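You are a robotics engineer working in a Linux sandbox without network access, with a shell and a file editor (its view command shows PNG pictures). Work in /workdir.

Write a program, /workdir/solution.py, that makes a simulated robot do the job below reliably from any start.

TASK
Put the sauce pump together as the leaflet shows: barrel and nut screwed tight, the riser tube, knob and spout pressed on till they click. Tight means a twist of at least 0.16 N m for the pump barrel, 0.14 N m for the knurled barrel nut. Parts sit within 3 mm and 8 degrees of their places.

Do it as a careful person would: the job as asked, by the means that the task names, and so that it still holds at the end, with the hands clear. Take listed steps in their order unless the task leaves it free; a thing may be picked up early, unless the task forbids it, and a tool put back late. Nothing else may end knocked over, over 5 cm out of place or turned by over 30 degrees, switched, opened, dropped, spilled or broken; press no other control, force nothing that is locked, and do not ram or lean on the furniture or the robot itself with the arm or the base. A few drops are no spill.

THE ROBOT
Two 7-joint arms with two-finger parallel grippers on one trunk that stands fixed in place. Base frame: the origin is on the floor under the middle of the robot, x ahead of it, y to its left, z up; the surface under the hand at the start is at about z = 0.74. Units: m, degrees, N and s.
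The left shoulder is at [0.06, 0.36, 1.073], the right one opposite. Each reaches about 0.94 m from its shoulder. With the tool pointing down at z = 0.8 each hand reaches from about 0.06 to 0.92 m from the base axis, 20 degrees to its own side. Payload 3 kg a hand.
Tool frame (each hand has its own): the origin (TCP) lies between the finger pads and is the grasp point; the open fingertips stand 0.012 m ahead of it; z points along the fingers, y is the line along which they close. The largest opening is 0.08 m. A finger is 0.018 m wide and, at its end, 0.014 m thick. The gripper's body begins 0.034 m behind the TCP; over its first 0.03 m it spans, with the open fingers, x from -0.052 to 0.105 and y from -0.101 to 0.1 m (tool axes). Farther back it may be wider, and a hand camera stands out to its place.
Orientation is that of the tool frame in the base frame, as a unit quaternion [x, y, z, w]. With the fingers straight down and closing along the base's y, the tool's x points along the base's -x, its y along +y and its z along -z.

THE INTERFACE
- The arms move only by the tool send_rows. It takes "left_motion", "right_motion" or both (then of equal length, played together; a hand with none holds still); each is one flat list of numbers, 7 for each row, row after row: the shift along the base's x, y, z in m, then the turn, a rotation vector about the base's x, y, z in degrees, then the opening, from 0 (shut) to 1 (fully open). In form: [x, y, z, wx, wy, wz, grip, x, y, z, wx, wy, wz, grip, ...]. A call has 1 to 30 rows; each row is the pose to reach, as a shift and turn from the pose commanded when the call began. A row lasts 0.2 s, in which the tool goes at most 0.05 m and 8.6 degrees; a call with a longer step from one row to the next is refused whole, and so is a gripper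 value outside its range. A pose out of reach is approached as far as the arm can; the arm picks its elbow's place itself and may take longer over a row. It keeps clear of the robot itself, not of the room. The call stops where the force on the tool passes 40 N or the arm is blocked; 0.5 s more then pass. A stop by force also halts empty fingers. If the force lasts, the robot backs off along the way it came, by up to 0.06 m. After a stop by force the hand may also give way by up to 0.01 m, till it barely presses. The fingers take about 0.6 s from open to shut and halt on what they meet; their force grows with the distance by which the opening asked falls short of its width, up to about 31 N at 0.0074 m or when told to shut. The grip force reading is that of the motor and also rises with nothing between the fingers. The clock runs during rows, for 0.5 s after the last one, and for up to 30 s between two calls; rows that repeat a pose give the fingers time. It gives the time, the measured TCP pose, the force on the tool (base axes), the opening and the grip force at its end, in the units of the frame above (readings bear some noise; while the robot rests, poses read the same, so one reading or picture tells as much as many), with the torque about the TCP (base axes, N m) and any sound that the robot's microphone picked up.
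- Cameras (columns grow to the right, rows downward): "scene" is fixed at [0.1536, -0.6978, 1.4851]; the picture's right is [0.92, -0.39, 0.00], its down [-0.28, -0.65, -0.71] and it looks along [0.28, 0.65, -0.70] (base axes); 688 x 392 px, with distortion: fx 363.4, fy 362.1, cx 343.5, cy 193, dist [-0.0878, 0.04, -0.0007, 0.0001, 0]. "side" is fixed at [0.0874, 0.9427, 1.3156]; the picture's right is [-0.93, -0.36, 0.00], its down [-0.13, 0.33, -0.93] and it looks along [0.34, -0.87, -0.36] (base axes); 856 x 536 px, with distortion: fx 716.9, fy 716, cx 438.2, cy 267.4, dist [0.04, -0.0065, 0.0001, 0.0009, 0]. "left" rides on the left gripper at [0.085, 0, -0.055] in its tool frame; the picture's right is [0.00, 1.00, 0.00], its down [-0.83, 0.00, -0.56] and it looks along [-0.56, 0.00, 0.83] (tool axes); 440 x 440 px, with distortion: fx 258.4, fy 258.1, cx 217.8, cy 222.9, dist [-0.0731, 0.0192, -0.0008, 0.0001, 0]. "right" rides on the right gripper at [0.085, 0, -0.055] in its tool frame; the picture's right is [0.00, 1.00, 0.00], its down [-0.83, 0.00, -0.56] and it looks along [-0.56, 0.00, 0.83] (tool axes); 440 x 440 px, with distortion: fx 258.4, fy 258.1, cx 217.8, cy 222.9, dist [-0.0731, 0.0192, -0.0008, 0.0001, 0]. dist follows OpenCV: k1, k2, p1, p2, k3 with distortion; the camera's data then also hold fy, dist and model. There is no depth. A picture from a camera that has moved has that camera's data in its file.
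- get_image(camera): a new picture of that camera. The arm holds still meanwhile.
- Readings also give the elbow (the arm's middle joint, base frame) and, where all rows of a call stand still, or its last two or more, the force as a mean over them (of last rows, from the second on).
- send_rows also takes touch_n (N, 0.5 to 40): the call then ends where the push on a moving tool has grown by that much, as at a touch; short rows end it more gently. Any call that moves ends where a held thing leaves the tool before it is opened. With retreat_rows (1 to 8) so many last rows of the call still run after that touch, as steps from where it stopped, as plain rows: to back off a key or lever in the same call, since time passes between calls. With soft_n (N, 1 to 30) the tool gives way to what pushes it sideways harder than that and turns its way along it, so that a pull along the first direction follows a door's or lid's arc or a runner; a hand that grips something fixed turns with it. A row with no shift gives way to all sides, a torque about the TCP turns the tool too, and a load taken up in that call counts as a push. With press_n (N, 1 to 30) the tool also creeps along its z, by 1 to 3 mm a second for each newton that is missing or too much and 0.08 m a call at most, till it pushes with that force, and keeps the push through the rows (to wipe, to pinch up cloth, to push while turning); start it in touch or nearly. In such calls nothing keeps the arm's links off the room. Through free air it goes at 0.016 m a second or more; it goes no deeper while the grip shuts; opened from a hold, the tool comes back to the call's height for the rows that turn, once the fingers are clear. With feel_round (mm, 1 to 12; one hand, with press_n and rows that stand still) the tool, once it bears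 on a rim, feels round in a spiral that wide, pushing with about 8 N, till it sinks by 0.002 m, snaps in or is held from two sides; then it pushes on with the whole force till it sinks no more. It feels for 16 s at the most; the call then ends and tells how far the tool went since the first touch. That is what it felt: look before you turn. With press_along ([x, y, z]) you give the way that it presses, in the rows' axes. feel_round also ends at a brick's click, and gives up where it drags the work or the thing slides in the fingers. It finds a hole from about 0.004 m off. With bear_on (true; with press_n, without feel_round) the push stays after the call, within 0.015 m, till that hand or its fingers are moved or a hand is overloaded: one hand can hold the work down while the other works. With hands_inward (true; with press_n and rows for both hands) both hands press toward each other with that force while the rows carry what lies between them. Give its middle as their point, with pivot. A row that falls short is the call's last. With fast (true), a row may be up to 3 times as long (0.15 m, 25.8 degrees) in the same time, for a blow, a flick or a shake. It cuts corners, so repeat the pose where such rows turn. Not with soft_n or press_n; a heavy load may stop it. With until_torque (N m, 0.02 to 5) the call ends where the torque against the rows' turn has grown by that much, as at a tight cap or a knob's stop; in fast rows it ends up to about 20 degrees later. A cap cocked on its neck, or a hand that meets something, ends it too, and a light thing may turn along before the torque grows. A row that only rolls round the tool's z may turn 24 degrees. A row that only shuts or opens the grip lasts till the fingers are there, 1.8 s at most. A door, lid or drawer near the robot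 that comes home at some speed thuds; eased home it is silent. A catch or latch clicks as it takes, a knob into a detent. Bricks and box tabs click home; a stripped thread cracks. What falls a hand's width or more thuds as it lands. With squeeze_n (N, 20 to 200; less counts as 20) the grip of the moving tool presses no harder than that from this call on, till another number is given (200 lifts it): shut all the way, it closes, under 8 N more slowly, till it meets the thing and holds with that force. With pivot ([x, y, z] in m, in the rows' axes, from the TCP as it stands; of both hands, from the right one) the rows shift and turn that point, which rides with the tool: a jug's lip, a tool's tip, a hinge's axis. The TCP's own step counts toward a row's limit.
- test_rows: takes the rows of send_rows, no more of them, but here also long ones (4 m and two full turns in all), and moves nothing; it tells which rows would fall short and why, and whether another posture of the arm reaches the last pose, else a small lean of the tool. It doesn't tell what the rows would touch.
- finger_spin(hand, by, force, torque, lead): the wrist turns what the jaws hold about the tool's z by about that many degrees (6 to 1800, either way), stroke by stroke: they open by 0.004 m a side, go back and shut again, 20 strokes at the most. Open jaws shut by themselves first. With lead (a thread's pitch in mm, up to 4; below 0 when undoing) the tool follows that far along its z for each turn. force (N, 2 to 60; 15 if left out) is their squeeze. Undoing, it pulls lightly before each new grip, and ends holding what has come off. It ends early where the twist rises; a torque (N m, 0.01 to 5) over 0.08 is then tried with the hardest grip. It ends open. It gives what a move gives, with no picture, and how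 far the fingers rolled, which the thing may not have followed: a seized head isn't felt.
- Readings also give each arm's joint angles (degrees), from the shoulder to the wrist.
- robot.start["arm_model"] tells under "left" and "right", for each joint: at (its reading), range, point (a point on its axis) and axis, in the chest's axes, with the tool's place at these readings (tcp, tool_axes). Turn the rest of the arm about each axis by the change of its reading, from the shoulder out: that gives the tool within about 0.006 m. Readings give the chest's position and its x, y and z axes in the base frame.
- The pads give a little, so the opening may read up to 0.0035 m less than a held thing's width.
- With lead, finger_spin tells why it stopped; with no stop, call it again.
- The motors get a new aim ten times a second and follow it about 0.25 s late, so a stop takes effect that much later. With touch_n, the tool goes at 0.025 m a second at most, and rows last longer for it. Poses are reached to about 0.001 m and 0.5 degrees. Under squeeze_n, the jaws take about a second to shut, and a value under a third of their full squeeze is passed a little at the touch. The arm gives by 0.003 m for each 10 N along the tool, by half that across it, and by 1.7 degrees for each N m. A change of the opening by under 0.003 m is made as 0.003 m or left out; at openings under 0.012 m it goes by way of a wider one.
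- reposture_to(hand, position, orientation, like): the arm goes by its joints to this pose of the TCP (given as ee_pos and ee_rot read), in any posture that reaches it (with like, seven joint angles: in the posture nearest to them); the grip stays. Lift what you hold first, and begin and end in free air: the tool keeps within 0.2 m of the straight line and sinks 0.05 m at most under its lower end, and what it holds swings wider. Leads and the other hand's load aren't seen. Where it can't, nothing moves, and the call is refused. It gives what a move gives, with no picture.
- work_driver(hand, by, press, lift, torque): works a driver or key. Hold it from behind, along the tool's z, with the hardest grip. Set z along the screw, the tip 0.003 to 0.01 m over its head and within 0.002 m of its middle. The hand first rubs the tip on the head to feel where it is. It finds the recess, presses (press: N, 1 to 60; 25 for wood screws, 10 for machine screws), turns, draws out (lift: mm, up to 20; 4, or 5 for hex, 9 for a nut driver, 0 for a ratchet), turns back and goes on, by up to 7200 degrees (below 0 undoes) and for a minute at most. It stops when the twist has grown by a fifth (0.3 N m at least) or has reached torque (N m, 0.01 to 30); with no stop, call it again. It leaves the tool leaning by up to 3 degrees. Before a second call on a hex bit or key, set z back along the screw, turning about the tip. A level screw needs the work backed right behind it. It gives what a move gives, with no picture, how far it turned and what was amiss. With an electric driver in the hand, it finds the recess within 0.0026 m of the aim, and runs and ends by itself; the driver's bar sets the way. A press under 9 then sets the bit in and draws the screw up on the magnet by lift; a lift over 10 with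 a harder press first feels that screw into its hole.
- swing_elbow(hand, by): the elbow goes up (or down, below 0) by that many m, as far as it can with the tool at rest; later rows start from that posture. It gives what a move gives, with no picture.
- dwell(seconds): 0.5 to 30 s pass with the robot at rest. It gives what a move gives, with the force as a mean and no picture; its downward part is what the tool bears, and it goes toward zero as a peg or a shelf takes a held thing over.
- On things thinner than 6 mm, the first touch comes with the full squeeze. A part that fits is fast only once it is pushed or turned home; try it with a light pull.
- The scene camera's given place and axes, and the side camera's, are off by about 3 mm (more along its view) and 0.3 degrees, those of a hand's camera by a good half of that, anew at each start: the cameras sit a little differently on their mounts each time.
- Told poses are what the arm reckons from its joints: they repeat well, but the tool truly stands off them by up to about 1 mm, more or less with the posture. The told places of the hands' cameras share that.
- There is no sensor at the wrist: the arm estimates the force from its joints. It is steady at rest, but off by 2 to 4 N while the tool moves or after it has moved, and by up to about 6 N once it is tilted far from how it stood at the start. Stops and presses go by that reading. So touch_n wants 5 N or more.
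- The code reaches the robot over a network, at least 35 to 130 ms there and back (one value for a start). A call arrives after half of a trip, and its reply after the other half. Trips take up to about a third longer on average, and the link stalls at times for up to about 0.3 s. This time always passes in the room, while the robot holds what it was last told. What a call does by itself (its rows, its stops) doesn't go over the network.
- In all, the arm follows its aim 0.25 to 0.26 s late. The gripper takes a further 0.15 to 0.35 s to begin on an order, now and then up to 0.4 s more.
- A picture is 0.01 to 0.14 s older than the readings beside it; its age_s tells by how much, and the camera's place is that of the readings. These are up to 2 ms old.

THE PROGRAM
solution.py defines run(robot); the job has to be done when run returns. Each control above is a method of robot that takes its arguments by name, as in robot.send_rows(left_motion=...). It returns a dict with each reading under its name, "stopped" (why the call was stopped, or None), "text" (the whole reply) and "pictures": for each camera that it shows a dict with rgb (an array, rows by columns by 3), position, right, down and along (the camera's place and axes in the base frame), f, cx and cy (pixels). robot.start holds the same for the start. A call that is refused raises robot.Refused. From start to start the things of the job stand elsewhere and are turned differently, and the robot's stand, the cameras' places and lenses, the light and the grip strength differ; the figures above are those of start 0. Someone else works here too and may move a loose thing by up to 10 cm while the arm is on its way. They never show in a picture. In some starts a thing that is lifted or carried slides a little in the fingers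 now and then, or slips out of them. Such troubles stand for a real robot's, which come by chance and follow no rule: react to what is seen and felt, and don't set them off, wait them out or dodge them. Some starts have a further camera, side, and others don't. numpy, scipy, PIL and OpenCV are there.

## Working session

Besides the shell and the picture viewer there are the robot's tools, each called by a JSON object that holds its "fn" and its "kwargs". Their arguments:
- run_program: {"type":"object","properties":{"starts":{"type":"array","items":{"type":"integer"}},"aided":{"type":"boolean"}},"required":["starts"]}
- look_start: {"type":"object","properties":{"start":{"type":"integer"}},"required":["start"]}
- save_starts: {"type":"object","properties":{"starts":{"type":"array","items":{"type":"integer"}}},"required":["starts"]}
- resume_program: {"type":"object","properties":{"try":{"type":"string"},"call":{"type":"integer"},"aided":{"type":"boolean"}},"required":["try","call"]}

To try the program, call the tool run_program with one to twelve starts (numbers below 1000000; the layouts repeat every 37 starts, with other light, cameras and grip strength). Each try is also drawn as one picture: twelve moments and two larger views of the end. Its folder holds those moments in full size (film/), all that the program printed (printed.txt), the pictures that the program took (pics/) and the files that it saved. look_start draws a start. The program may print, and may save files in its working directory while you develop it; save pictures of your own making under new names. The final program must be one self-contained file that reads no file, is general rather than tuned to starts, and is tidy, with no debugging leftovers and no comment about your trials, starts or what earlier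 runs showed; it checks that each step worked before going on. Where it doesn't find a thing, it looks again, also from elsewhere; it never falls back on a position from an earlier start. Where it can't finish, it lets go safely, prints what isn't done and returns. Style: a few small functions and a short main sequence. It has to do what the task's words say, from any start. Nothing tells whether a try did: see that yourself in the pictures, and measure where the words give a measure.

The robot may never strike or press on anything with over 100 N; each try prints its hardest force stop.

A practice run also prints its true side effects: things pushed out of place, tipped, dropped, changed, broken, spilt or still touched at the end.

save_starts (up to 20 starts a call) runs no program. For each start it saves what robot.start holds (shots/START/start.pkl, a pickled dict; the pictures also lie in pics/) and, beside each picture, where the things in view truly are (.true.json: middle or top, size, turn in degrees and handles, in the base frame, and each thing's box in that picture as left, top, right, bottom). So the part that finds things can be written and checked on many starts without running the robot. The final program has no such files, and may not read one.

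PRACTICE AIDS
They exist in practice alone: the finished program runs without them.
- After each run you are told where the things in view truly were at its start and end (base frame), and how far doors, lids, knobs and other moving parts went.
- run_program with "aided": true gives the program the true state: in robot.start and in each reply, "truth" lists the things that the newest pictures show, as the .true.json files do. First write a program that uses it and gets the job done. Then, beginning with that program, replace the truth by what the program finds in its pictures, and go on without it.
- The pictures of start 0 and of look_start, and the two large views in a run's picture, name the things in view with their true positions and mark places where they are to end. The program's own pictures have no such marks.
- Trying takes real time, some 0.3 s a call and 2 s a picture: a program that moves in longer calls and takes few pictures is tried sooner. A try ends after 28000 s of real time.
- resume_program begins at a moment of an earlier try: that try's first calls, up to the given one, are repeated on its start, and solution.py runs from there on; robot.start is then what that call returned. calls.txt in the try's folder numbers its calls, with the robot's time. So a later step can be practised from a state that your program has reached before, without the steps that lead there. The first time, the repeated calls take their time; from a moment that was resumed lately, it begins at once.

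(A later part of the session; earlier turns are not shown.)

```bash
cd /workdir; cat src/30_vision.py src/35_search.py src/40_scene.py
```

```text
# ---------------------------------------------------------------- seeing

FINE = (2, 2, 1.5, 1, 1, 0.7)
COARSE = (8, 6, 4, 3, 2, 1.5, 1, 1, 0.7)


def edge_points(image):
    """Sub-pixel places, normals and strengths of a colour picture's edges."""
    smooth = cv2.GaussianBlur(np.sqrt(image + 20) * 22, (0, 0), 0.8)
    gx, gy = (cv2.Scharr(smooth, cv2.CV_32F, dx, 1 - dx) / 32 for dx in (1, 0))
    a, b = (gx * gx - gy * gy).mean(2), 2 * (gx * gy).mean(2)
    strength, direction = np.sqrt(np.hypot(a, b)), np.arctan2(b, a) / 2
    nx, ny = np.cos(direction), np.sin(direction)
    v, u = np.indices(strength.shape, np.float32)
    ahead, behind = (cv2.remap(strength, u + s * nx, v + s * ny, cv2.INTER_CUBIC) for s in (1, -1))
    floor = max(1.2, 3 * np.percentile(strength, 35))
    peak = (strength > floor) & (strength >= ahead) & (strength > behind)
    offset = (ahead - behind)[peak] / (2 * (2 * strength - ahead - behind)[peak])
    normals = np.c_[nx[peak], ny[peak]]
    return np.c_[u[peak], v[peak]] + offset[:, None] * normals, normals, np.minimum(strength[peak] / (2 * floor), 1)


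def doubled(normals):
    """Directions with twice the angle, so that opposite ones are alike."""
    return np.stack([normals[..., 0] ** 2 - normals[..., 1] ** 2, 2 * normals[..., 0] * normals[..., 1]], -1)


class Picture:
    """An undistorted picture with its edges and the camera's pose; blockers are bodies in its way."""
    TWIST = 3.0

    def __init__(self, data, pose, blockers=()):
        self.pose, self.blockers = pose, list(blockers)
        self.focal, self.centre = data["f"], np.array([data["cx"], data["cy"]])
        lens = np.array([[data["f"], 0, data["cx"]], [0, data.get("fy", data["f"]), data["cy"]], [0, 0, 1]])
        ideal = np.array([[data["f"], 0, data["cx"]], [0, data["f"], data["cy"]], [0, 0, 1]])
        self.size = np.array(data["rgb"].shape[1::-1])
        maps = cv2.initUndistortRectifyMap(lens, np.array(data.get("dist", np.zeros(5)), float), None, ideal, tuple(self.size), cv2.CV_32FC1)
        self.image = cv2.remap(data["rgb"].astype(np.float32), *maps, cv2.INTER_CUBIC, borderMode=cv2.BORDER_REPLICATE).clip(0, 255)
        self.points, self.normals, self.strengths = edge_points(self.image)
        self.tree = cKDTree(np.c_[self.points, self.TWIST * doubled(self.normals)])

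    def project(self, points):
        local = carry(inverse(self.pose), points)
        return self.focal * local[..., :2] / np.maximum(local[..., 2:], 1e-3) + self.centre

    def shows(self, pixels, margin=3):
        return ((pixels > margin) & (pixels < self.size - 1 - margin)).all(-1)

    def sample(self, layer, points):
        """What a layer over the picture holds where the points are seen, and which of them are in the picture."""
        pixels = self.project(points)
        u, v = np.clip(pixels.round(), 0, self.size - 1).astype(int).T
        return layer[v, u], self.shows(pixels)

    def draw(self, edges):
        """Pixels and picture normals of edges."""
        pixels = self.project(edges[:, :3])
        along = unit(self.project(edges[:, :3] + 1e-4 * edges[:, 3:6]) - pixels)
        return pixels, along[:, ::-1] * (1, -1)

    def edges_of(self, solids, pose, others=()):
        """The edges of a body that this picture should show."""
        eye = self.pose[:3, 3]
        edges = outline_of(solids, pose, eye)
        edges = edges[self.shows(self.project(edges[:, :3]))]
        return edges[~hidden(edges[:, :3], eye, [(solids, pose), *self.blockers, *others])]

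    def cover(self, bodies):
        """The pixels that bodies take up."""
        mask = np.zeros(self.size[::-1], np.uint8)
        for solids, pose in bodies:
            for solid in solids:
                points = carry(pose, solid.skin(10 * MM))
                pixels = self.project(points[carry(inverse(self.pose), points)[:, 2] > 0.02])
                if len(pixels) > 2:
                    cv2.fillConvexPoly(mask, cv2.convexHull(pixels.round().astype(np.int32)), 1)
        return mask

    def colour(self, name):
        """The pixels of that colour, with the bright, pale parts of the picture taken as white."""
        image = cv2.GaussianBlur(self.image, (0, 0), 1) + 4
        pale = image[image[..., 2] < 1.15 * image[..., 0]]
        r, g, b = cv2.split(image / np.median(pale[pale.sum(1) >= np.percentile(pale.sum(1), 65)], 0))
        return {"blue": (b > 1.18 * g) & (b > 1.3 * r), "red": (r > 1.2 * g) & (b > 0.85 * g), "yellow": (b < 0.78 * g) & (r > 0.9 * g) & (g > 0.45),
                "green": (r < 0.85 * g) & (b < g), "black": (b < 1.3 * r) & (r < 1.15 * g) & (r + g + b < 1.6)}[name]

    def match(self, edges, reach):
        """For each model edge: its normal, how far along it the nearest like edge lies, and a weight."""
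        pixels, normals = self.draw(edges)
        _, nearest = self.tree.query(np.c_[pixels, self.TWIST * doubled(normals)])
        offset = self.points[nearest] - pixels
        across = (offset * normals).sum(1)
        aside = np.maximum(np.sqrt(np.maximum((offset ** 2).sum(1) - across ** 2, 0)) - 1, 0)
        skew = 1 - (self.normals[nearest] * normals).sum(1) ** 2
        weight = self.strengths[nearest] * np.exp(-(across ** 2 + aside ** 2) / (2 * reach ** 2) - skew / 0.1)
        return normals, across, weight

    def points_along(self, edges):
        """The indices of the picture's edge points that run along these edges."""
        pixels, normals = self.draw(edges)
        reach = 1.5 + 3 * MM * self.focal / np.linalg.norm(edges[:, :3] - self.pose[:3, 3], axis=1)
        near = self.tree.query_ball_point(np.c_[pixels, self.TWIST * doubled(normals)], reach)
        return [index for normal, indices in zip(normals, near) for index in indices if abs(self.normals[index] @ normal) > 0.97]

    def slopes(self, points, normals):
        """Pixels along the normal for each metre that a point moves."""
        local = carry(inverse(self.pose), points)
        depth = local[:, 2:]
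        return self.focal / depth * np.c_[normals, -(normals * local[:, :2]).sum(1, keepdims=True) / depth] @ self.pose[:3, :3].T


def nudge(step):
    return shift(*step[:3]) @ turn(*np.degrees(step[3:]))


def leeway(sideways, up, tilt, spin):
    """How far a pose may be off, from millimetres and degrees."""
    return np.r_[np.array([sideways, sideways, up]) * MM, np.radians([tilt, tilt, spin])]


def fit(solids, guess, pictures, slack, others=(), reaches=FINE, pivot=None):
    """Moves a model till its edges lie on those of the pictures; gives the pose and the share of edges that do.
    The slack is that of the model's middle, or else of the pivot, a frame in the model, along the pivot's axes."""
    pivot = shift(*carry(guess, middle_of(solids))) if pivot is None else guess @ pivot
    axes = np.kron(np.eye(2), pivot[:3, :3])
    prior, pose, total = axes @ np.diag(slack ** -2) @ axes.T, guess, np.zeros(6)
    for index, reach in enumerate(reaches):
        if index % 3 == 0:
            own = [carry_edges(inverse(pose), picture.edges_of(solids, pose, others)) for picture in pictures]
        stiffness, pull, middle = prior, -prior @ total, pivot[:3, 3] + total[:3]
        for picture, edges in zip(pictures, own):
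            edges = carry_edges(pose, edges)
            normals, across, weight = picture.match(edges, reach)
            slope = picture.slopes(edges[:, :3], normals)
            rows = np.c_[slope, np.cross(edges[:, :3] - middle, slope)]
            stiffness, pull = stiffness + 0.3 * (rows.T * weight) @ rows, pull + 0.3 * (rows.T * weight) @ across
        step = np.linalg.solve(stiffness, pull)
        pose, total = about(middle, nudge(step)) @ pose, total + step
    return pose, agreement(solids, pose, pictures, others)


def best_fit(solids, guesses, *arguments, favour=1.0, **options):
    """The best of the fits from several guesses; the share of the first one counts so many times."""
    fits = [fit(solids, guess, *arguments, **options) for guess in guesses]
    return max(fits, key=lambda found: found[1] * (favour if found is fits[0] else 1), default=(None, 0))


def agreement(solids, pose, pictures, others=()):
    weights = [picture.match(picture.edges_of(solids, pose, others), 0.8)[2] for picture in pictures]
    return sum(map(sum, weights)) / (sum(map(len, weights)) + 10)


# ---------------------------------------------------------------- searching

def in_batches(function, poses):
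    return np.concatenate([function(batch) for batch in np.array_split(poses, len(poses) // 1000 + 1)])


class Clues:
    """The edges of a picture that no known body accounts for, as a map of their distance for each direction."""
    DIRECTIONS, UNSEEN, STEPS_PER_PIXEL = 12, 0.08, 16

    def __init__(self, picture, parts, fixtures, colour=None):
        self.picture, self.plates, self.chances = picture, plates_of(parts + fixtures), {}
        self.unseen = grow(picture.cover(picture.blockers + plates_of(parts, False)), 2)
        self.unseen[[0, -1]] = self.unseen[:, [0, -1]] = True
        wanted = ~self.unseen & (grow(picture.colour(colour), 3) if colour else grow(~picture.colour("blue"), 2))
        u, v = np.clip(picture.points.round(), 0, picture.size - 1).astype(int).T
        keep = wanted[v, u] & (picture.strengths > 0.6)
        for solids, pose in self.plates:
            keep[picture.points_along(picture.edges_of(solids, pose))] = False
        direction = np.arctan2(picture.normals[:, 1], picture.normals[:, 0]) / np.pi * self.DIRECTIONS
        gaps_by_direction = []
        for index in range(self.DIRECTIONS):
            alike = keep & (abs((direction - index + self.DIRECTIONS / 2) % self.DIRECTIONS - self.DIRECTIONS / 2) < 1.1)
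            blank = np.ones(wanted.shape, np.uint8)
            blank[v[alike], u[alike]] = 0
            gaps_by_direction.append(cv2.distanceTransform(blank, cv2.DIST_L2, 3).clip(0, 1000))
        self.nearest = np.where(self.unseen, -1, np.min(gaps_by_direction, 0))
        self.gaps = np.array([np.where(self.unseen, 255, gap * self.STEPS_PER_PIXEL).clip(0, 255).astype(np.uint8) for gap in gaps_by_direction])

    def vote(self, places, radius):
        """For each place: whether an edge shows within the radius of it, and whether it is in view at all."""
        eye = self.picture.pose[:3, 3]
        gap, shown = self.picture.sample(self.nearest, places)
        shown &= (gap >= 0) & ~hidden(places, eye, self.plates)
        return shown & (gap < 4 + radius * self.picture.focal / np.linalg.norm(places - eye, axis=1)), shown

    def rate(self, edges, poses, reach):
        """For each pose, how much nearer its edges lie to like ones of the picture than chance would have it."""
        nearness = np.exp(-(np.arange(256) / self.STEPS_PER_PIXEL / reach) ** 2 / 2)
        if reach not in self.chances:
            self.chances[reach] = np.where(self.unseen, -self.UNSEEN, 0.8 * cv2.blur(sum(nearness[gap] for gap in self.gaps) / self.DIRECTIONS, (9, 9)))
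        picture, edges = self.picture, edges.astype(np.float32)
        local = (inverse(picture.pose) @ poses).astype(np.float32)
        x, y, z = (local[:, i, :3] @ edges[:, :3].T + local[:, i, 3:] for i in range(3))
        tx, ty, tz = (local[:, i, :3] @ edges[:, 3:6].T for i in range(3))
        z = np.maximum(z, np.float32(0.01))
        normal = np.arctan2(x * tz - tx * z, ty * z - y * tz)
        scale = np.float32(picture.focal) / z
        u, v = (np.clip(scale * (a + edges[:, 6] * b) + np.float32(c + 0.5), 0, int(n - 1)).astype(np.int32)
                for a, b, c, n in zip((x, y), (np.cos(normal), np.sin(normal)), picture.centre, picture.size))
        direction = (normal * np.float32(self.DIRECTIONS / np.pi) + np.float32(self.DIRECTIONS + 0.5)).astype(np.int32) % self.DIRECTIONS
        return (nearness[self.gaps[direction, v, u]] - self.chances[reach][v, u]).mean(1)


def rating(clues, edges, poses, reach):
    return in_batches(lambda batch: sum(clue.rate(edges, batch, reach) for clue in clues), poses) / len(clues)


def grow(mask, pixels):
    return cv2.dilate(mask.astype(np.uint8), cv2.getStructuringElement(cv2.MORPH_ELLIPSE, (2 * pixels + 1,) * 2)) > 0


def grid_round(centre, span, step):
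    steps = np.arange(-span, span, step)
    return np.stack(np.meshgrid(centre[0] + steps, centre[1] + steps, TABLE_Z), -1).reshape(-1, 3)


def poses_at(places, turns):
    """Poses from places and rotation vectors in radians."""
    poses = np.tile(np.eye(4), (len(places), 1, 1))
    poses[:, :3, :3], poses[:, :3, 3] = Rotation.from_rotvec(turns).as_matrix(), places
    return poses


def resting_poses(solids, rolls, levels, clues, centre, span, count):
    """Random poses in which a thing may rest round the centre, at places where the pictures show something."""
    corners, middle, grid = corners_of(solids), middle_of(solids), grid_round(centre, span, min(4 * MM, span / 20))
    poses, places_by_height, count = [np.zeros((0, 4, 4))], {}, count // len(rolls) // len(levels)
    for roll, level in itertools.product(rolls, levels):
        resting = turn(*np.ravel(roll)) @ shift(*-middle)
        height = level * MM - carry(resting, corners)[:, 2].min()
        key = round(height / (6 * MM))
        if key not in places_by_height:
            votes, views = sum(np.array(clue.vote(grid + UP * height, np.ptp(corners, axis=0).min() / 2), int) for clue in clues)
            places_by_height[key] = grid[(votes >= 2) & (votes > 0.7 * views)]
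        if len(places_by_height[key]):
            places = RANDOM.choice(places_by_height[key], count) + UP * height
            poses.append(poses_at(places, np.outer(RANDOM.uniform(0, 2 * np.pi, count), UP)) @ resting)
    return np.concatenate(poses)


def best_of(poses, scores, middle, count):
    """The best poses, with only a few of them alike."""
    order = np.argsort(-scores)[:50 * count]
    cells = np.c_[(poses[order, :2, :3] @ middle + poses[order, :2, 3]) / (20 * MM), 0.7 * poses[order, :3, 2]].round().astype(int)
    taken, chosen = collections.Counter(), []
    for index, cell in zip(order, map(tuple, cells)):
        taken[cell] += 1
        if taken[cell] <= max(1, count // 25):
            chosen.append(index)
    return poses[chosen[:count]]


def unrest(skin, poses, supports, allowance):
    """For each pose, a cost for floating above its supports or sinking into them by more than so many millimetres."""
    return 0.03 * np.maximum(abs(in_batches(lambda batch: least_gaps(skin, batch, supports), poses)) / MM - allowance, 0)


def some_of(rows, count):
    return rows[np.linspace(0, len(rows) - 1, count).astype(int)]


def varied(poses, middle, slack, count):
    """So many random variations of each pose."""
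    poses = np.repeat(poses @ shift(*middle), count, 0)
    steps = RANDOM.normal(0, slack, (len(poses), 6))
    poses[:, :3, :3] = Rotation.from_rotvec(steps[:, 3:]).as_matrix() @ poses[:, :3, :3]
    poses[:, :3, 3] += steps[:, :3]
    return poses @ shift(*-middle)


def sketch_of(solids):
    """The edges of a thing as seen from anywhere: flanks, which always show, count double."""
    edges = np.vstack([carry_edges(solid.frame, solid.edges) for solid in solids])
    return np.repeat(edges, 1 + (edges[:, 6] != 0), 0)


def breed(solids, poses, clues, slack, supports=()):
    """The likeliest few poses of a thing: the given ones are rated, and the better ones varied again and again."""
    middle, edges = middle_of(solids), sketch_of(solids)
    skin = sparse(skin_of(solids, 3 * MM), 100)
    for reach, points, keep, spread in ((4, 24, 2000, 1), (3, 40, 800, 0.8), (3, 60, 400, 0.7), (2, 90, 200, 0.5), (1.5, 120, 100, 0.3), (1.5, 150, 6, 0)):
        scores = rating(clues, some_of(edges, points), poses, reach)
        if supports and len(poses):
            better = np.argsort(-scores)[:max(4 * keep, 1000)]
            poses, scores = poses[better], scores[better] - unrest(skin, poses[better], supports, reach)
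        poses = best_of(poses, scores, middle, keep)
        if spread and len(poses):
            poses = np.concatenate([poses, varied(poses, middle, spread * slack, 9)])
    return poses


def blue_slabs(pictures):
    """Poses of the blue boards, from left to right."""
    grid = grid_round((0.6, 0), 0.7, 4 * MM) + UP * SLAB[1][2] * MM
    votes = sum(np.logical_and(*picture.sample(picture.colour("blue") & ~grow(picture.cover(picture.blockers), 2), grid)) * 1 for picture in pictures)
    side = round(np.sqrt(len(grid)))
    count, labels, stats, _ = cv2.connectedComponentsWithStats(cv2.morphologyEx((votes > 0).astype(np.uint8).reshape(side, side), cv2.MORPH_OPEN, np.ones((3, 3))))
    slabs = []
    for label in 1 + np.argsort(-stats[1:, cv2.CC_STAT_AREA])[:2]:
        (x, y), (length, width), spin = cv2.minAreaRect(grid[labels.ravel() == label, :2].astype(np.float32))
        if min(length, width) > 0.15:
            slabs.append(shift(x, y, TABLE_Z) @ turn(z=(spin + (90 if length > width else 180)) % 180 - 90))
    return sorted(slabs, key=lambda pose: -pose[1, 3])


# ---------------------------------------------------------------- the scene

class Scene:
    """What is known to be where. Mounted parts are kept in the block's frame and count as a part of it.
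    A trace is the point where a part was lost; decoys are points where something else was taken for it.
    Doubts count how often a hand went for a part in vain; wound tells how many degrees it has been screwed on."""

    def __init__(self):
        self.poses, self.mounted, self.traces = {}, {}, {}
        self.decoys, self.doubts, self.wound = collections.defaultdict(list), collections.Counter(), collections.Counter()

    def solids(self, name):
        extra = self.mounted if name == "block" else {}
        return SHAPES[name] + [solid.moved(pose) for part, pose in extra.items() if part not in SUNK for solid in SHAPES[part]]

    def bodies(self, but=None):
        return [(self.solids(name), pose) for name, pose in self.poses.items() if name != but]

    def fixtures(self):
        return [(SHAPES[name], pose) for name, pose in self.poses.items() if name in FIXTURES]

    def supports(self, name):
        """What a thing may rest on."""
        return [(self.solids(key), pose) for key, pose in self.poses.items() if key in (*FIXTURES, "block") and key != name]

    def parts(self, but=None):
        return [(self.solids(name), pose) for name, pose in self.poses.items() if name != but and name not in FIXTURES]

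    def screens(self, but=None):
        """What may hide a part: the other parts and the boards' pegs."""
        return self.parts(but) + plates_of(self.fixtures(), False)

    def clutter(self, name):
        """Where a part is not looked for: in the leaflet's print and, unless it is tall, beyond the table's edge."""
        printed = [(SHAPES["print"], self.poses["leaflet"])] if "leaflet" in self.poses else []
        return printed + [(SHAPES["void"], self.poses["table"])] * (name not in LONG)

    def last_known(self, name):
        """The point on the table over which a thing was last known to be, or None."""
        return under(self.poses[name]) if name in self.poses else self.traces.get(name)

    def place(self, name):
        return self.poses["block"] @ shift(0, PLACES[name].y * MM, PLACES[name].z * MM)

    def level(self):
        """A height that is clear of all parts."""
        return max([TABLE_Z + 0.15] + [top_of(*body) for body in self.parts()]) + 0.025

    def find(self, name, pictures, centre, span):
        """The likeliest pose of a part within the span round the centre, and the share of its edges that show."""
        solids, slack = self.solids(name), slack_of(name)
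        clues = [Clues(picture, self.parts(name) + self.clutter(name), self.fixtures(), COLOURS.get(name)) for picture in pictures]
        if len(clues) < 2:
            return None, 0
        levels = LEVELS + (LID_LEVEL,) * ("lid" in self.mounted and name != "block")
        seeds = resting_poses(solids, ROLLS[name], levels, clues, centre, span, 90000 if span > 0.1 else 20000)
        known = np.reshape(self.poses.get(name, []), (-1, 4, 4))
        if len(known):
            seeds = np.concatenate([seeds, varied(known, middle_of(solids), 1.5 * slack, 3000)])
        for decoy in self.decoys[name]:
            seeds = seeds[np.linalg.norm((seeds[:, :3] @ np.r_[middle_of(solids), 1] - decoy)[:, :2], axis=1) > 0.04 * (span > 0.1)]
        pose, share = self.likeliest(name, [*known, *breed(solids, seeds, clues, slack, self.supports(name))], clues)
        if name == "spout" and share:
            for rolls in (range(0, 360, 30), range(-20, 21, 10)):
                pose, share = self.likeliest(name, spun(pose, SPOUT_PIPE, rolls), clues)
        if name == "lid" and share:
            pose, share = self.likeliest(name, spun(pose, shift(*middle_of(solids)), (0, 180)), clues)
        if name in LONG and share:
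            hops = [shift(x * MM, y * MM) for x, y in itertools.product((0, 5, -5), repeat=2)]
            tips = [about(carry(pose, middle_of(solids)), turn(*np.cross(pose[:3, 2], UP) * degrees)) for degrees in (-12, -6, 6, 12)]
            pose, share = self.likeliest(name, [motion @ pose for motion in hops + tips], clues)
        return pose, share

    def likeliest(self, name, guesses, clues):
        """Fits each guess, and gives the one that agrees best with the pictures and with resting on something."""
        solids, found = self.solids(name), [self.refine(name, guess, [clue.picture for clue in clues]) for guess in guesses]
        if not found:
            return None, 0
        poses, shares = map(np.array, zip(*found))
        scores = shares + rating(clues, sketch_of(solids), poses, 1.5)
        return found[np.argmax(scores - unrest(skin_of(solids, 3 * MM), poses, self.supports(name), 4))]

    def refine(self, name, guess, pictures, reaches=FINE):
        """Fits a part; one that stands nearly upright is taken to stand quite so."""
        solids, slack, screens = self.solids(name), slack_of(name) * (1, 1, 0.3, 0.5, 0.5, 1), self.screens(name)
        pose, share = fit(solids, guess, pictures, slack, screens, reaches)
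        if name in ALIKE_AT_BOTH_ENDS and pose[2, 2] < 0:
            pose = pose @ about(middle_of(solids), DOWN)
        if 0.1 < angle(pose[:3, 2], UP) < 7:
            upright = about(carry(pose, middle_of(solids)), swing(pose[:3, 2], UP)) @ pose
            upright, upright_share = fit(solids, upright, pictures, slack * (1, 1, 1, 0.002, 0.002, 1), screens)
            if upright_share > 0.9 * share:
                return upright, upright_share
        return pose, share


def slack_of(name):
    """Steps in place and turn that move a thing's edges about equally far."""
    degrees = np.degrees(6 * MM / np.linalg.norm(np.ptp(corners_of(SHAPES[name]), axis=0)))
    on_table = name in ("block", "leaflet")
    return leeway(3, 0.3 if on_table else 3, 0.01 if on_table or name in BALLS else degrees, degrees)


def find_leaflet(pictures, boards):
    """The leaflet stands behind the boards."""
    middle = np.mean([pose[:3, 3] for _, pose in boards], 0)
    places = middle + (0.25, 0, 0) + RANDOM.uniform(-0.25, 0.25, (100000, 3)) * (1, 1, 0)
    seeds = poses_at(places, np.outer(RANDOM.uniform(-0.5, 0.5, len(places)), UP))
    guesses = breed(SHAPES["leaflet"], seeds, [Clues(picture, boards, []) for picture in pictures], slack_of("leaflet"))
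    return best_fit(SHAPES["leaflet"], guesses, pictures, slack_of("leaflet"))
```

```bash
cd /workdir; cat src/45_arms.py src/50_hands.py src/55_looking.py
```

```text
# ---------------------------------------------------------------- the arms

class Arm:
    """The kinematics of one arm. Methods take rows of joint angles in degrees."""
    SEEDS = np.array([(0, 10, swivel, 120, wrist, 50, roll) for swivel in (0, 30, -30) for wrist in (0, 90, -90) for roll in (-150, -45, 60)], float)

    def __init__(self, start, side):
        model, chest = start["arm_model"][side], pose_from(start["chest position"], start["chest axes"])
        self.points, self.axes = carry(chest, model["point"]), unit(model["axis"] @ chest[:3, :3].T)
        self.at, self.limits = np.array(model["at"]), np.transpose(model["range"])
        self.tool = chest @ pose_from(model["tcp"], model["tool_axes"])

    def links(self, joints):
        """How each link has moved since the start."""
        turns = (np.radians(joints - self.at)[..., None] * self.axes).reshape(-1, 3)
        moves = poses_at(np.tile(self.points, (len(joints), 1)), turns).reshape(-1, 7, 4, 4) @ [shift(*-point) for point in self.points]
        return np.stack(list(itertools.accumulate(moves.swapaxes(0, 1), np.matmul)), 1)

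    def tools(self, joints):
        return self.links(joints)[:, -1] @ self.tool

    def sweep(self, *rows):
        """The tool's poses, a short step apart, while the joints move evenly from each row to the next."""
        poses = self.tools(np.vstack([np.linspace(start[0], end[0], 300) for start, end in zip(rows, rows[1:])]))
        steps = np.cumsum([max(apart(a, b) / 0.03, turn_between(a, b) / 6) for a, b in zip(poses, poses[1:])]).astype(int)
        return list(poses[1:][np.diff(steps, append=-1) != 0])

    def solve(self, goal, joints, free=(1, 1, 1, 1, 1, 1, 1)):
        """Moves the free joints as little as needed to bring the tool to the goal; gives the rows and a cost for each."""
        for _ in range(40):
            links = self.links(joints)
            tools, axes = links[:, -1] @ self.tool, np.einsum("njab,jb->nja", links[..., :3, :3], self.axes)
            points = np.einsum("njab,jb->nja", links[..., :3, :3], self.points) + links[..., :3, 3]
            error = np.c_[goal[:3, 3] - tools[:, :3, 3], 0.2 * Rotation.from_matrix(goal[:3, :3] @ tools[:, :3, :3].swapaxes(1, 2)).as_rotvec()]
            missed = np.linalg.norm(error, axis=1) > 1 * MM
            if not missed.any():
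                break
            slopes = np.dstack([np.cross(axes, tools[:, None, :3, 3] - points), 0.2 * axes]) * np.c_[list(free)]
            step = slopes @ np.linalg.solve(slopes.swapaxes(1, 2) @ slopes + 1e-4 * np.eye(6), error[..., None])
            joints = np.clip(joints + np.clip(np.degrees(step[..., 0]), -25, 25), *self.limits)
        room = np.minimum(joints - self.limits[0], self.limits[1] - joints)
        elbow = points[:, 3] - self.points[0]
        awkward = missed | (room.min(1) < 4) | (abs(joints[:, 4]) > 125) | (elbow[:, 1] * np.sign(self.points[0, 1]) > 0.11) | (elbow[:, 2] < 0)
        return joints, np.where(awkward, np.inf, np.exp(-room / 15).sum(1) + abs(joints[:, 2]) / 30 + abs(joints[:, 4]) / 200)

    def trace(self, joints, poses):
        """Follows the poses from each row; gives the last rows and the highest costs on the way."""
        worst = np.zeros(len(joints))
        for pose in poses:
            joints, costs = self.solve(pose, joints)
            worst = np.maximum(worst, costs)
        return joints, worst

    def posture(self, goal, *further):
        """The easiest row at the goal from which the further poses can be followed, and its cost: endless if there is none."""
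        joints, costs = self.solve(goal, self.SEEDS, free=(1, 1, 0, 1, 1, 1, 1))
        if costs.min() < np.inf:
            costs[costs < np.inf] += self.trace(joints[costs < np.inf], further)[1]
        return joints[[costs.argmin()]], costs.min()

    def lifted(self, pose, joints, height):
        """The pose raised toward that height as far as the arm goes with ease, and the row there."""
        for higher in lines(pose, shift(z=max(0, height - pose[2, 3])) @ pose, step=0.02):
            moved, costs = self.solve(higher, joints)
            if costs[0] == np.inf and (self.solve(pose, joints)[1][0] < np.inf or abs(moved - joints).max() > 10):
                break
            pose, joints = higher, moved
        return pose, joints


# ---------------------------------------------------------------- the hands

PALM_SKIN = skin_of(PALM, 7 * MM)


def tool_at(x, y, z, yaw=0.0):
    return shift(x, y, z) @ turn(z=yaw) @ DOWN


@functools.lru_cache(None)
def finger_skin(millimetres):
    return skin_of(fingers(millimetres * MM), 3 * MM)


@functools.lru_cache(None)
def part_skin(name):
    return skin_of(SHAPES[name], 6 * MM)


def crowding(pose, opening, bodies):
    """A cost for the gripper's nearness to the bodies; endless if it might touch them."""
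    tips = gaps(carry(pose, finger_skin(round(opening / MM))), bodies)
    if tips.min() < 1 * MM:
        return np.inf
    palm = gaps(carry(pose, PALM_SKIN), bodies).min()
    return np.exp(-tips / (4 * MM)).sum() / 10 + 6 * np.exp(-palm / (5 * MM)) if palm > 2.5 * MM else np.inf


class Link:
    """The robot, with its latest readings and the number of clicks heard."""

    def __init__(self, robot):
        self.robot, self.readings, self.clicks = robot, dict(robot.start), 0

    def call(self, control, **arguments):
        try:
            reply = getattr(self.robot, control)(**arguments)
        except self.robot.Refused as refusal:
            raise Trouble(f"the robot refused {control}: {refusal}") from refusal
        self.readings.update(reply)
        self.clicks += any(sound in str(reply.get("heard")) for sound in ("snap", "click"))
        return reply


class Hand:
    """One arm with its gripper and camera. While it holds a part, hold is that part's pose in the tool frame."""

    def __init__(self, link, scene, side):
        self.link, self.scene, self.side, self.arm = link, scene, side, Arm(link.readings, side)
        self.sign, self.shoulder = 1 if side == "left" else -1, self.arm.points[0]
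        self.aim, self.opening, self.lens, self.failures = self.pose, OPEN, CAMERA[:3, 3], []
        self.other = self.part = self.grasp = self.hold = None

    def read(self, key):
        return self.link.readings[f"{self.side}_{key}"]

    @property
    def pose(self):
        return poses_at([self.read("ee_pos")], [Rotation.from_quat(self.read("ee_rot")).as_rotvec()])[0]

    @property
    def joints(self):
        return np.array([self.read("joint angles")])

    def bodies(self):
        """The gripper and what it holds."""
        held = [(SHAPES[self.part], self.pose @ self.hold)] if self.part else []
        return [(PALM + fingers(self.read("gripper_width")), self.pose), *held]

    def skin(self):
        """Points on the gripper and what it holds, in the tool frame."""
        held = [carry(self.hold, part_skin(self.part))] if self.part else []
        return np.vstack([PALM_SKIN, finger_skin(round(max(self.opening, self.read("gripper_width")) / MM)), *held])

    def easy_yaw(self, point):
        """The tool's yaw at that point with the wrist in the middle of its range."""
        way = point - self.shoulder
        return np.degrees(np.arctan2(way[1], way[0])) - 45 * self.sign

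    def strain(self, pose):
        """A rough cost for how awkward a pose is for the arm, and for being like one in which something went wrong."""
        wrist = carry(pose, -0.2 * UP)
        roll = wrapped(heading(swing(pose[:3, 2], -UP) @ pose @ DOWN) - self.easy_yaw(wrist))
        cost = (roll / 130) ** 4 + angle(pose[:3, 2], -UP) / 30 + np.exp((abs(np.linalg.norm(wrist - self.shoulder) - 0.52) - 0.2) / 0.04)
        return cost + 2 * sum(apart(pose, failure) < 0.1 and turn_between(pose, failure) < 20 for failure in self.failures)

    def motion(self, poses):
        """The rows for these poses, with turns that count on beyond half a turn."""
        rows, turned = [], np.zeros(3)
        for pose in poses:
            short = rotation_vector(pose @ inverse(self.aim))
            turned = min((short, short - 360 * unit(short)), key=lambda vector: np.linalg.norm(vector - turned))
            rows += [*(pose - self.aim)[:3, 3], *turned, self.opening / OPEN]
        return {f"{self.side}_motion": [float(value) for value in rows]}

    def check_grip(self, stopped):
        if "left the tool" in str(stopped):
            self.link.call("dwell", seconds=1)
        if self.part and not self.grips():
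            part, self.part = self.part, None
            self.scene.traces[part] = under(self.pose)
            raise Trouble(f"the {part} left the {self.side} hand")

    def follow(self, poses, **options):
        """Goes through the poses; tells why it stopped early, if it did."""
        stopped = None
        while poses and not stopped:
            turned = np.cumsum([turn_between(a, b) for a, b in zip([self.aim, *poses], poses[:30])])
            now, poses = poses[:sum(turned < 175)], poses[sum(turned < 175):]
            reply = self.link.call("send_rows", **self.motion(now), **options)
            stopped = reply["stopped"] or ("out of reach" if "out of reach" in reply["text"] else None)
            self.aim = self.pose if stopped or "press_n" in options else now[-1]
        self.check_grip(stopped)
        return stopped

    def pass_through(self, poses):
        stopped = self.follow(poses)
        if stopped:
            raise Trouble(f"the {self.side} hand did not get through: {stopped}")

    def move(self, *corners, step=0.045):
        """Goes through free air in straight lines."""
        self.pass_through(lines(self.aim, *corners, step=step))

    def reposture(self, goal, joints):
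        """Goes through free air by the joints. Where the robot declines, as it does to tip a held part far, rows trace the same way first."""
        place = {"position": goal[:3, 3].tolist(), "orientation": Rotation.from_matrix(goal[:3, :3]).as_quat().tolist()}
        for _ in range(2):
            try:
                stopped = self.link.call("reposture_to", hand=self.side, like=joints[0].tolist(), **place)["stopped"]
            except Trouble:
                self.pass_through(self.arm.sweep(self.joints, joints))
                continue
            self.aim = self.pose if stopped else goal
            self.check_grip(stopped)
            if stopped:
                raise Trouble(f"the {self.side} arm did not get through: {stopped}")
            break

    def effort(self, goal, *further):
        return self.arm.posture(goal, *further)[1]

    def clears(self, poses):
        """Whether the gripper and its load keep off everything on that way, and more so far from its ends."""
        room, steps = least_gaps(self.skin()[::3], poses, self.scene.bodies() + self.other.bodies()), np.arange(len(poses))
        return (room > np.minimum(9 + 5 * np.minimum(steps, steps[::-1]), 20) * MM).all()

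    def arrives(self, goal, *further):
        """Goes up, across over all things and down to the goal, if the arm can go on from there through the further poses.
        It crosses in a straight line where that leaves the elbow well placed, and swings up from the shoulder where the tool
        can't rise far enough. Balls, which bounce, are carried low and slowly."""
        (posture, effort), ball = self.arm.posture(goal, *further), self.part in BALLS
        lowest = (TABLE_Z + 0.04 if ball else self.scene.level()) - min((self.skin() @ pose[2, :3]).min() for pose in (self.aim, goal))
        for rise, swung in [(rise, 0) for rise in np.arange(0, 0.2, 0.02)] + [(0, 8), (0, 16), (0, 28)] if effort < np.inf else ():
            (first, start), (last, end) = self.arm.lifted(self.aim, self.joints, lowest + rise), self.arm.lifted(goal, posture, lowest + rise)
            reached, costs = self.arm.trace(start, lines(first, last))
            straight = not swung and costs[0] < np.inf and abs(reached - end).max() < 20
            between = [row - (0, swung, 0, 0, 0, 0, 0) for row in (start, end) if swung]
            if self.clears(lines(first, last, step=0.03)[:-2] if straight else self.arm.sweep(start, *between, end)[:-1]):
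                if not straight:
                    self.move(first)
                    for row in between:
                        self.reposture(self.arm.tools(row)[0], row)
                    self.reposture(last, end)
                self.move(*[first] * bool(straight), last, goal, step=0.012 if ball else 0.045)
                return True
        return False

    def travel(self, goal, *further):
        if not self.arrives(goal, *further):
            raise Trouble(f"the {self.side} hand has no way to {goal[:3, 3].round(2)}")

    def settle(self, goal):
        """Goes to a pose close by and makes up for what the arm falls short of it."""
        for _ in range(2):
            self.aim = self.pose
            if apart(self.aim, goal) > 0.3 * MM or turn_between(self.aim, goal) > 0.3:
                self.move(goal)

    def creep(self, goal, step=2.5 * MM):
        """Goes slowly in a straight line to the goal or a touch; gives the way that is left."""
        way = unit(goal[:3, 3] - self.aim[:3, 3])
        while True:
            before = self.pose
            stopped = self.follow(lines(self.aim, goal, step=step), touch_n=6)
            left = (goal - self.pose)[:3, 3] @ way
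            if stopped == "out of reach":
                raise Trouble(f"the {self.side} hand is at the end of its reach")
            if stopped:
                self.aim = shift(*-left * way) @ goal
            if not stopped or apart(before, self.pose) < 1 * MM or left < 0.5 * MM:
                return left

    def jaws(self, opening):
        self.opening = opening
        self.follow([self.aim])

    def grips(self):
        return abs(self.read("gripper_width") - self.opening) > 1.5 * MM

    def release(self, opening):
        self.part = None
        self.jaws(opening)

    def park(self):
        """Takes the hand out of the way."""
        home = tool_at(0.36, 0.4 * self.sign, 1.1, yaw=-45 * self.sign)
        if apart(self.aim, home) > 0.01:
            self.travel(home)

    def look(self):
        data = self.link.call("get_image", camera=self.side)["pictures"][self.side]
        camera = pose_from(carry(self.pose, self.lens), [data["right"], data["down"], data["along"]])
        return Picture(data, camera, [(fingers(self.read("gripper_width"), 1.5), self.pose)])

    def views(self, point, rolls, height, aside=0.0, screens=()):
        """Pictures from about that height over the point, with the fingers pointing down and moved aside toward the camera:
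        one for each roll that the arm can take without the screens hiding the point."""
        self.opening, inward = self.opening if self.part else OPEN, unit((self.shoulder - point) * (1, 1, 0))
        offsets = [nearer * inward + higher * UP for nearer in (0, 0.04, -0.04, 0.08, -0.08, 0.15) for higher in np.arange(0, 0.2, 0.015)]
        for roll in rolls:
            for place in point + height * UP + sorted(offsets, key=lambda offset: np.linalg.norm(offset * (2, 2, 1))):
                pose = tool_at(*place, yaw=self.easy_yaw(place) + roll * self.sign) @ shift(x=aside)
                in_view = not hidden(point[None], carry(pose, self.lens), screens)[0]
                if in_view and gaps(carry(pose, self.skin()), self.scene.bodies()).min() > 20 * MM and self.arrives(pose):
                    yield self.look()
                    break

    def calibrate(self, pictures):
        """Finds where the lens really sits from where the pictures show the open fingers, and corrects the pictures."""
        last, tool = pictures[-1], self.pose
        data = {"rgb": np.mean([picture.image for picture in pictures], 0), "f": last.focal, "cx": last.centre[0], "cy": last.centre[1]}
        blend = Picture(data, inverse(tool) @ last.pose)
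        guesses = [shift(*np.array(offset) * MM) for offset in itertools.product(range(-6, 7), range(-5, 6), range(-4, 5, 2))]
        guesses.sort(key=lambda guess: -blend.match(carry_edges(guess, PAD_EDGES[0].edges), 1.5)[2].sum())
        offset = best_fit(PAD_EDGES, guesses[:4], [blend], leeway(2, 2, 0.01, 0.01))[0][:3, 3]
        self.lens = self.lens - offset
        for picture in pictures:
            picture.pose = picture.pose @ shift(*-offset @ CAMERA[:3, :3])


# ---------------------------------------------------------------- finding things

# The share of a part's edges that has to show. In the assembly, more is asked of parts whose edges lie close to those of others.
GLIMPSED, RECOGNISED, CERTAIN = 0.18, 0.25, 0.4
IN_PLACE = collections.defaultdict(lambda: 0.3, {**dict.fromkeys((*BALLS, "spring"), 0.2), **dict.fromkeys(("seal", "plunger", "green collar"), 0.38)})
CLOSE, NEAR, WIDE = 0.035, 0.13, 0.33


class Cell:
    """The two hands and the scene before them."""

    def __init__(self, robot):
        self.link, self.scene = Link(robot), Scene()
        self.hands = [Hand(self.link, self.scene, side) for side in HANDS]
        self.hands[0].other, self.hands[1].other = self.hands[::-1]
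        self.active = self.hands[0]

    def use(self, hand):
        hand.other.park()
        self.active = hand
        return hand

    def stand_back(self):
        for hand in sorted(self.hands, key=lambda hand: bool(hand.part)):
            hand.park()

    def nearer(self, point):
        """The hand on the point's side of the gap between the boards."""
        return self.hands[int(point[1] < np.mean([self.scene.poses[board][1, 3] for board in BOARDS]))]

    def observer(self, point):
        hand = self.nearer(point)
        return self.use(hand.other if hand.part else hand)


def look_round(hand, centre, roll=0):
    return list(hand.views(centre, np.add((110, 20, -70, -140), roll), 0.25, 0.06))


def find_boards(cell):
    """Looks over the table till both boards show; gives each hand's pictures."""
    pictures = [[], []]
    for x, y in ((0.42, 0.25), (0.32, 0.33), (0.55, 0.2)):
        for hand, own in zip(cell.hands, pictures):
            hand.travel(tool_at(x, y * hand.sign - 0.05, 1.12))
            own.append(hand.look())
        slabs = blue_slabs(sum(pictures, []))
        if len(slabs) == len(BOARDS):
            cell.scene.poses.update(zip(BOARDS, slabs), table=slabs[0], wall=slabs[0])
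            return pictures
    raise Trouble("the boards are not to be seen")


def survey(cell):
    """Calibrates the hand cameras and finds the boards, the leaflet and all parts that show."""
    scene, pictures = cell.scene, find_boards(cell)
    for hand, board, own in zip(cell.hands, BOARDS, pictures):
        own += look_round(cell.use(hand), scene.poses[board][:3, 3])
        hand.calibrate(own)
        scene.poses[board] = fit(SHAPES[board][:1], scene.poses[board], own, leeway(10, 0.01, 0.01, 3), reaches=COARSE)[0]
    scene.poses["table"] = scene.poses["barrel board"]
    leaflet, share = find_leaflet(pictures[0][:-2] + pictures[1][:-2], [([Box(*SLAB)], scene.poses[board]) for board in BOARDS])
    if share > 0.25:
        scene.poses["leaflet"] = leaflet
    for (board, names), own in zip(BOARDS.items(), pictures):
        for name in names:
            spot(scene, name, own, scene.poses[board][:3, 3])


def spot(scene, name, pictures, centre, span=WIDE):
    pose, share = scene.find(name, pictures, centre, span)
    if share > GLIMPSED:
        scene.poses[name] = pose
    return share > GLIMPSED


def inspect(cell, name, roll=0):
    """Looks at a thing from close by; gives the pictures if it is about where it was thought to be. A doubtful find
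    is searched round again, and has to be certain once a hand has twice gone for the thing in vain."""
    scene, centre = cell.scene, middle_of(cell.scene.solids(name))
    middle = carry(scene.poses[name], centre)
    views = cell.observer(middle).views(middle, wrapped(np.add((-50, 50, 0, 100, -100, 140, -140), roll)), 0.07, screens=scene.parts(name))
    pictures = list(itertools.islice(views, 2))
    pose, share = scene.find(name, pictures, middle, CLOSE)
    if GLIMPSED < share < CERTAIN:
        scene.poses[name] = pose
        pose, share = scene.find(name, pictures, carry(pose, centre), CLOSE)
    if share > (CERTAIN if scene.doubts[name] > 1 else RECOGNISED):
        scene.poses[name] = pose
        return pictures
    scene.decoys[name].append(middle)


def missing(scene, name, pictures):
    """Whether pictures that should show a part don't."""
    solids, screens = scene.solids(name), scene.screens(name)
    shown = [picture for picture in pictures if len(picture.edges_of(solids, scene.poses[name], screens)) > 20]
    return len(shown) > 2 and scene.refine(name, scene.poses[name], shown)[1] < GLIMPSED


def search(cell, name, centre, span, roll):
    """Looks round the centre for a thing, and for others that are no longer where they were; gives close pictures if it is there."""
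    scene, around = cell.scene, look_round(cell.observer(centre), centre, roll / 4)
    moved = [part for part in PLACES if part != name and part in scene.poses and missing(scene, part, around)]
    for part in moved:
        scene.traces[part] = under(scene.poses.pop(part))
    found = spot(scene, name, around, centre, span)
    for part in moved:
        spot(scene, part, around, centre)
    return found and inspect(cell, name, roll)


def locate(cell, name):
    """Finds a thing where it was, else round there, else anywhere on the table; gives close pictures of it."""
    scene = cell.scene
    pictures = name in scene.poses and inspect(cell, name)
    boards = [under(scene.poses[board]) for board in sorted(BOARDS, key=lambda board: name not in BOARDS[board])]
    elsewhere = [np.mean(boards, 0) + (x, y, 0) for x, y in itertools.product((-0.12, 0.12), (0, 0.4, -0.4))]
    areas = [(scene.last_known(name), WIDE), (scene.traces.get(name), NEAR), *((centre, WIDE) for centre in boards + elsewhere)]
    for (centre, span), roll in zip([area for area in areas if area[0] is not None], itertools.cycle((0, 80, -80))):
        pictures = pictures or search(cell, name, centre, span, roll)
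    if not pictures:
        scene.decoys[name], scene.doubts[name] = [], 0
        raise Trouble(f"the {name} is not to be found")
    return pictures


def mate_of(scene, name):
    """The solids and pose of what a part goes onto."""
    mate = PLACES[name].mate
    return SHAPES[mate], scene.poses["block"] @ scene.mounted.get(mate, np.eye(4))


def measure_block(scene, pictures, held=()):
    """Fits the assembly to close pictures; tells whether it is about where it was."""
    guesses, screens = spun(scene.poses["block"], np.eye(4), (0, -3, 3, -6, 6, -10, -15, -20)), [*held, *scene.screens("block")]
    pose, share = best_fit(scene.solids("block"), guesses, pictures, leeway(2, 0.3, 0.01, 1), screens, COARSE[2:], favour=1.1)
    if share > RECOGNISED and apart(pose, scene.poses["block"]) < 8 * MM:
        scene.poses["block"] = pose
        return True
    return False


def study(cell, hand):
    """Measures the assembly with an empty hand, and looks for it if it has gone."""
    scene = cell.scene
    if "block" in scene.poses:
        top = np.r_[carry(scene.poses["block"], (0, -SOCKET_GAP * MM / 2, 0))[:2], top_of(scene.solids("block"), scene.poses["block"])]
        if measure_block(scene, list(cell.use(hand).views(top, (50, -50), 0.05, -0.02))):
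            return
    locate(cell, "block")


def height_in_place(cell, name):
    """How far above its place the part is seen in the assembly, or None if it isn't."""
    scene = cell.scene
    top = np.r_[scene.place(name)[:2, 3], top_of(SHAPES[name], scene.place(name))]
    for picture in cell.active.views(top, (0, 90, -90), 0.06, -0.07 if name in SUNK else 0):
        measure_block(scene, [picture], [(SHAPES[name], scene.place(name))])
        guesses = [shift(z=lift) @ scene.place(name) for lift in np.linspace(0, THREAD_LENGTH, 3 if name in SCREWED else 1)]
        pose, share = best_fit(SHAPES[name], guesses, [picture], leeway(0.7, 1, 0.01, 1), scene.screens(name))
        offset = (pose - scene.place(name))[:3, 3]
        if share > IN_PLACE[name] and np.hypot(*offset[:2]) < 3 * MM:
            return offset[2]
```

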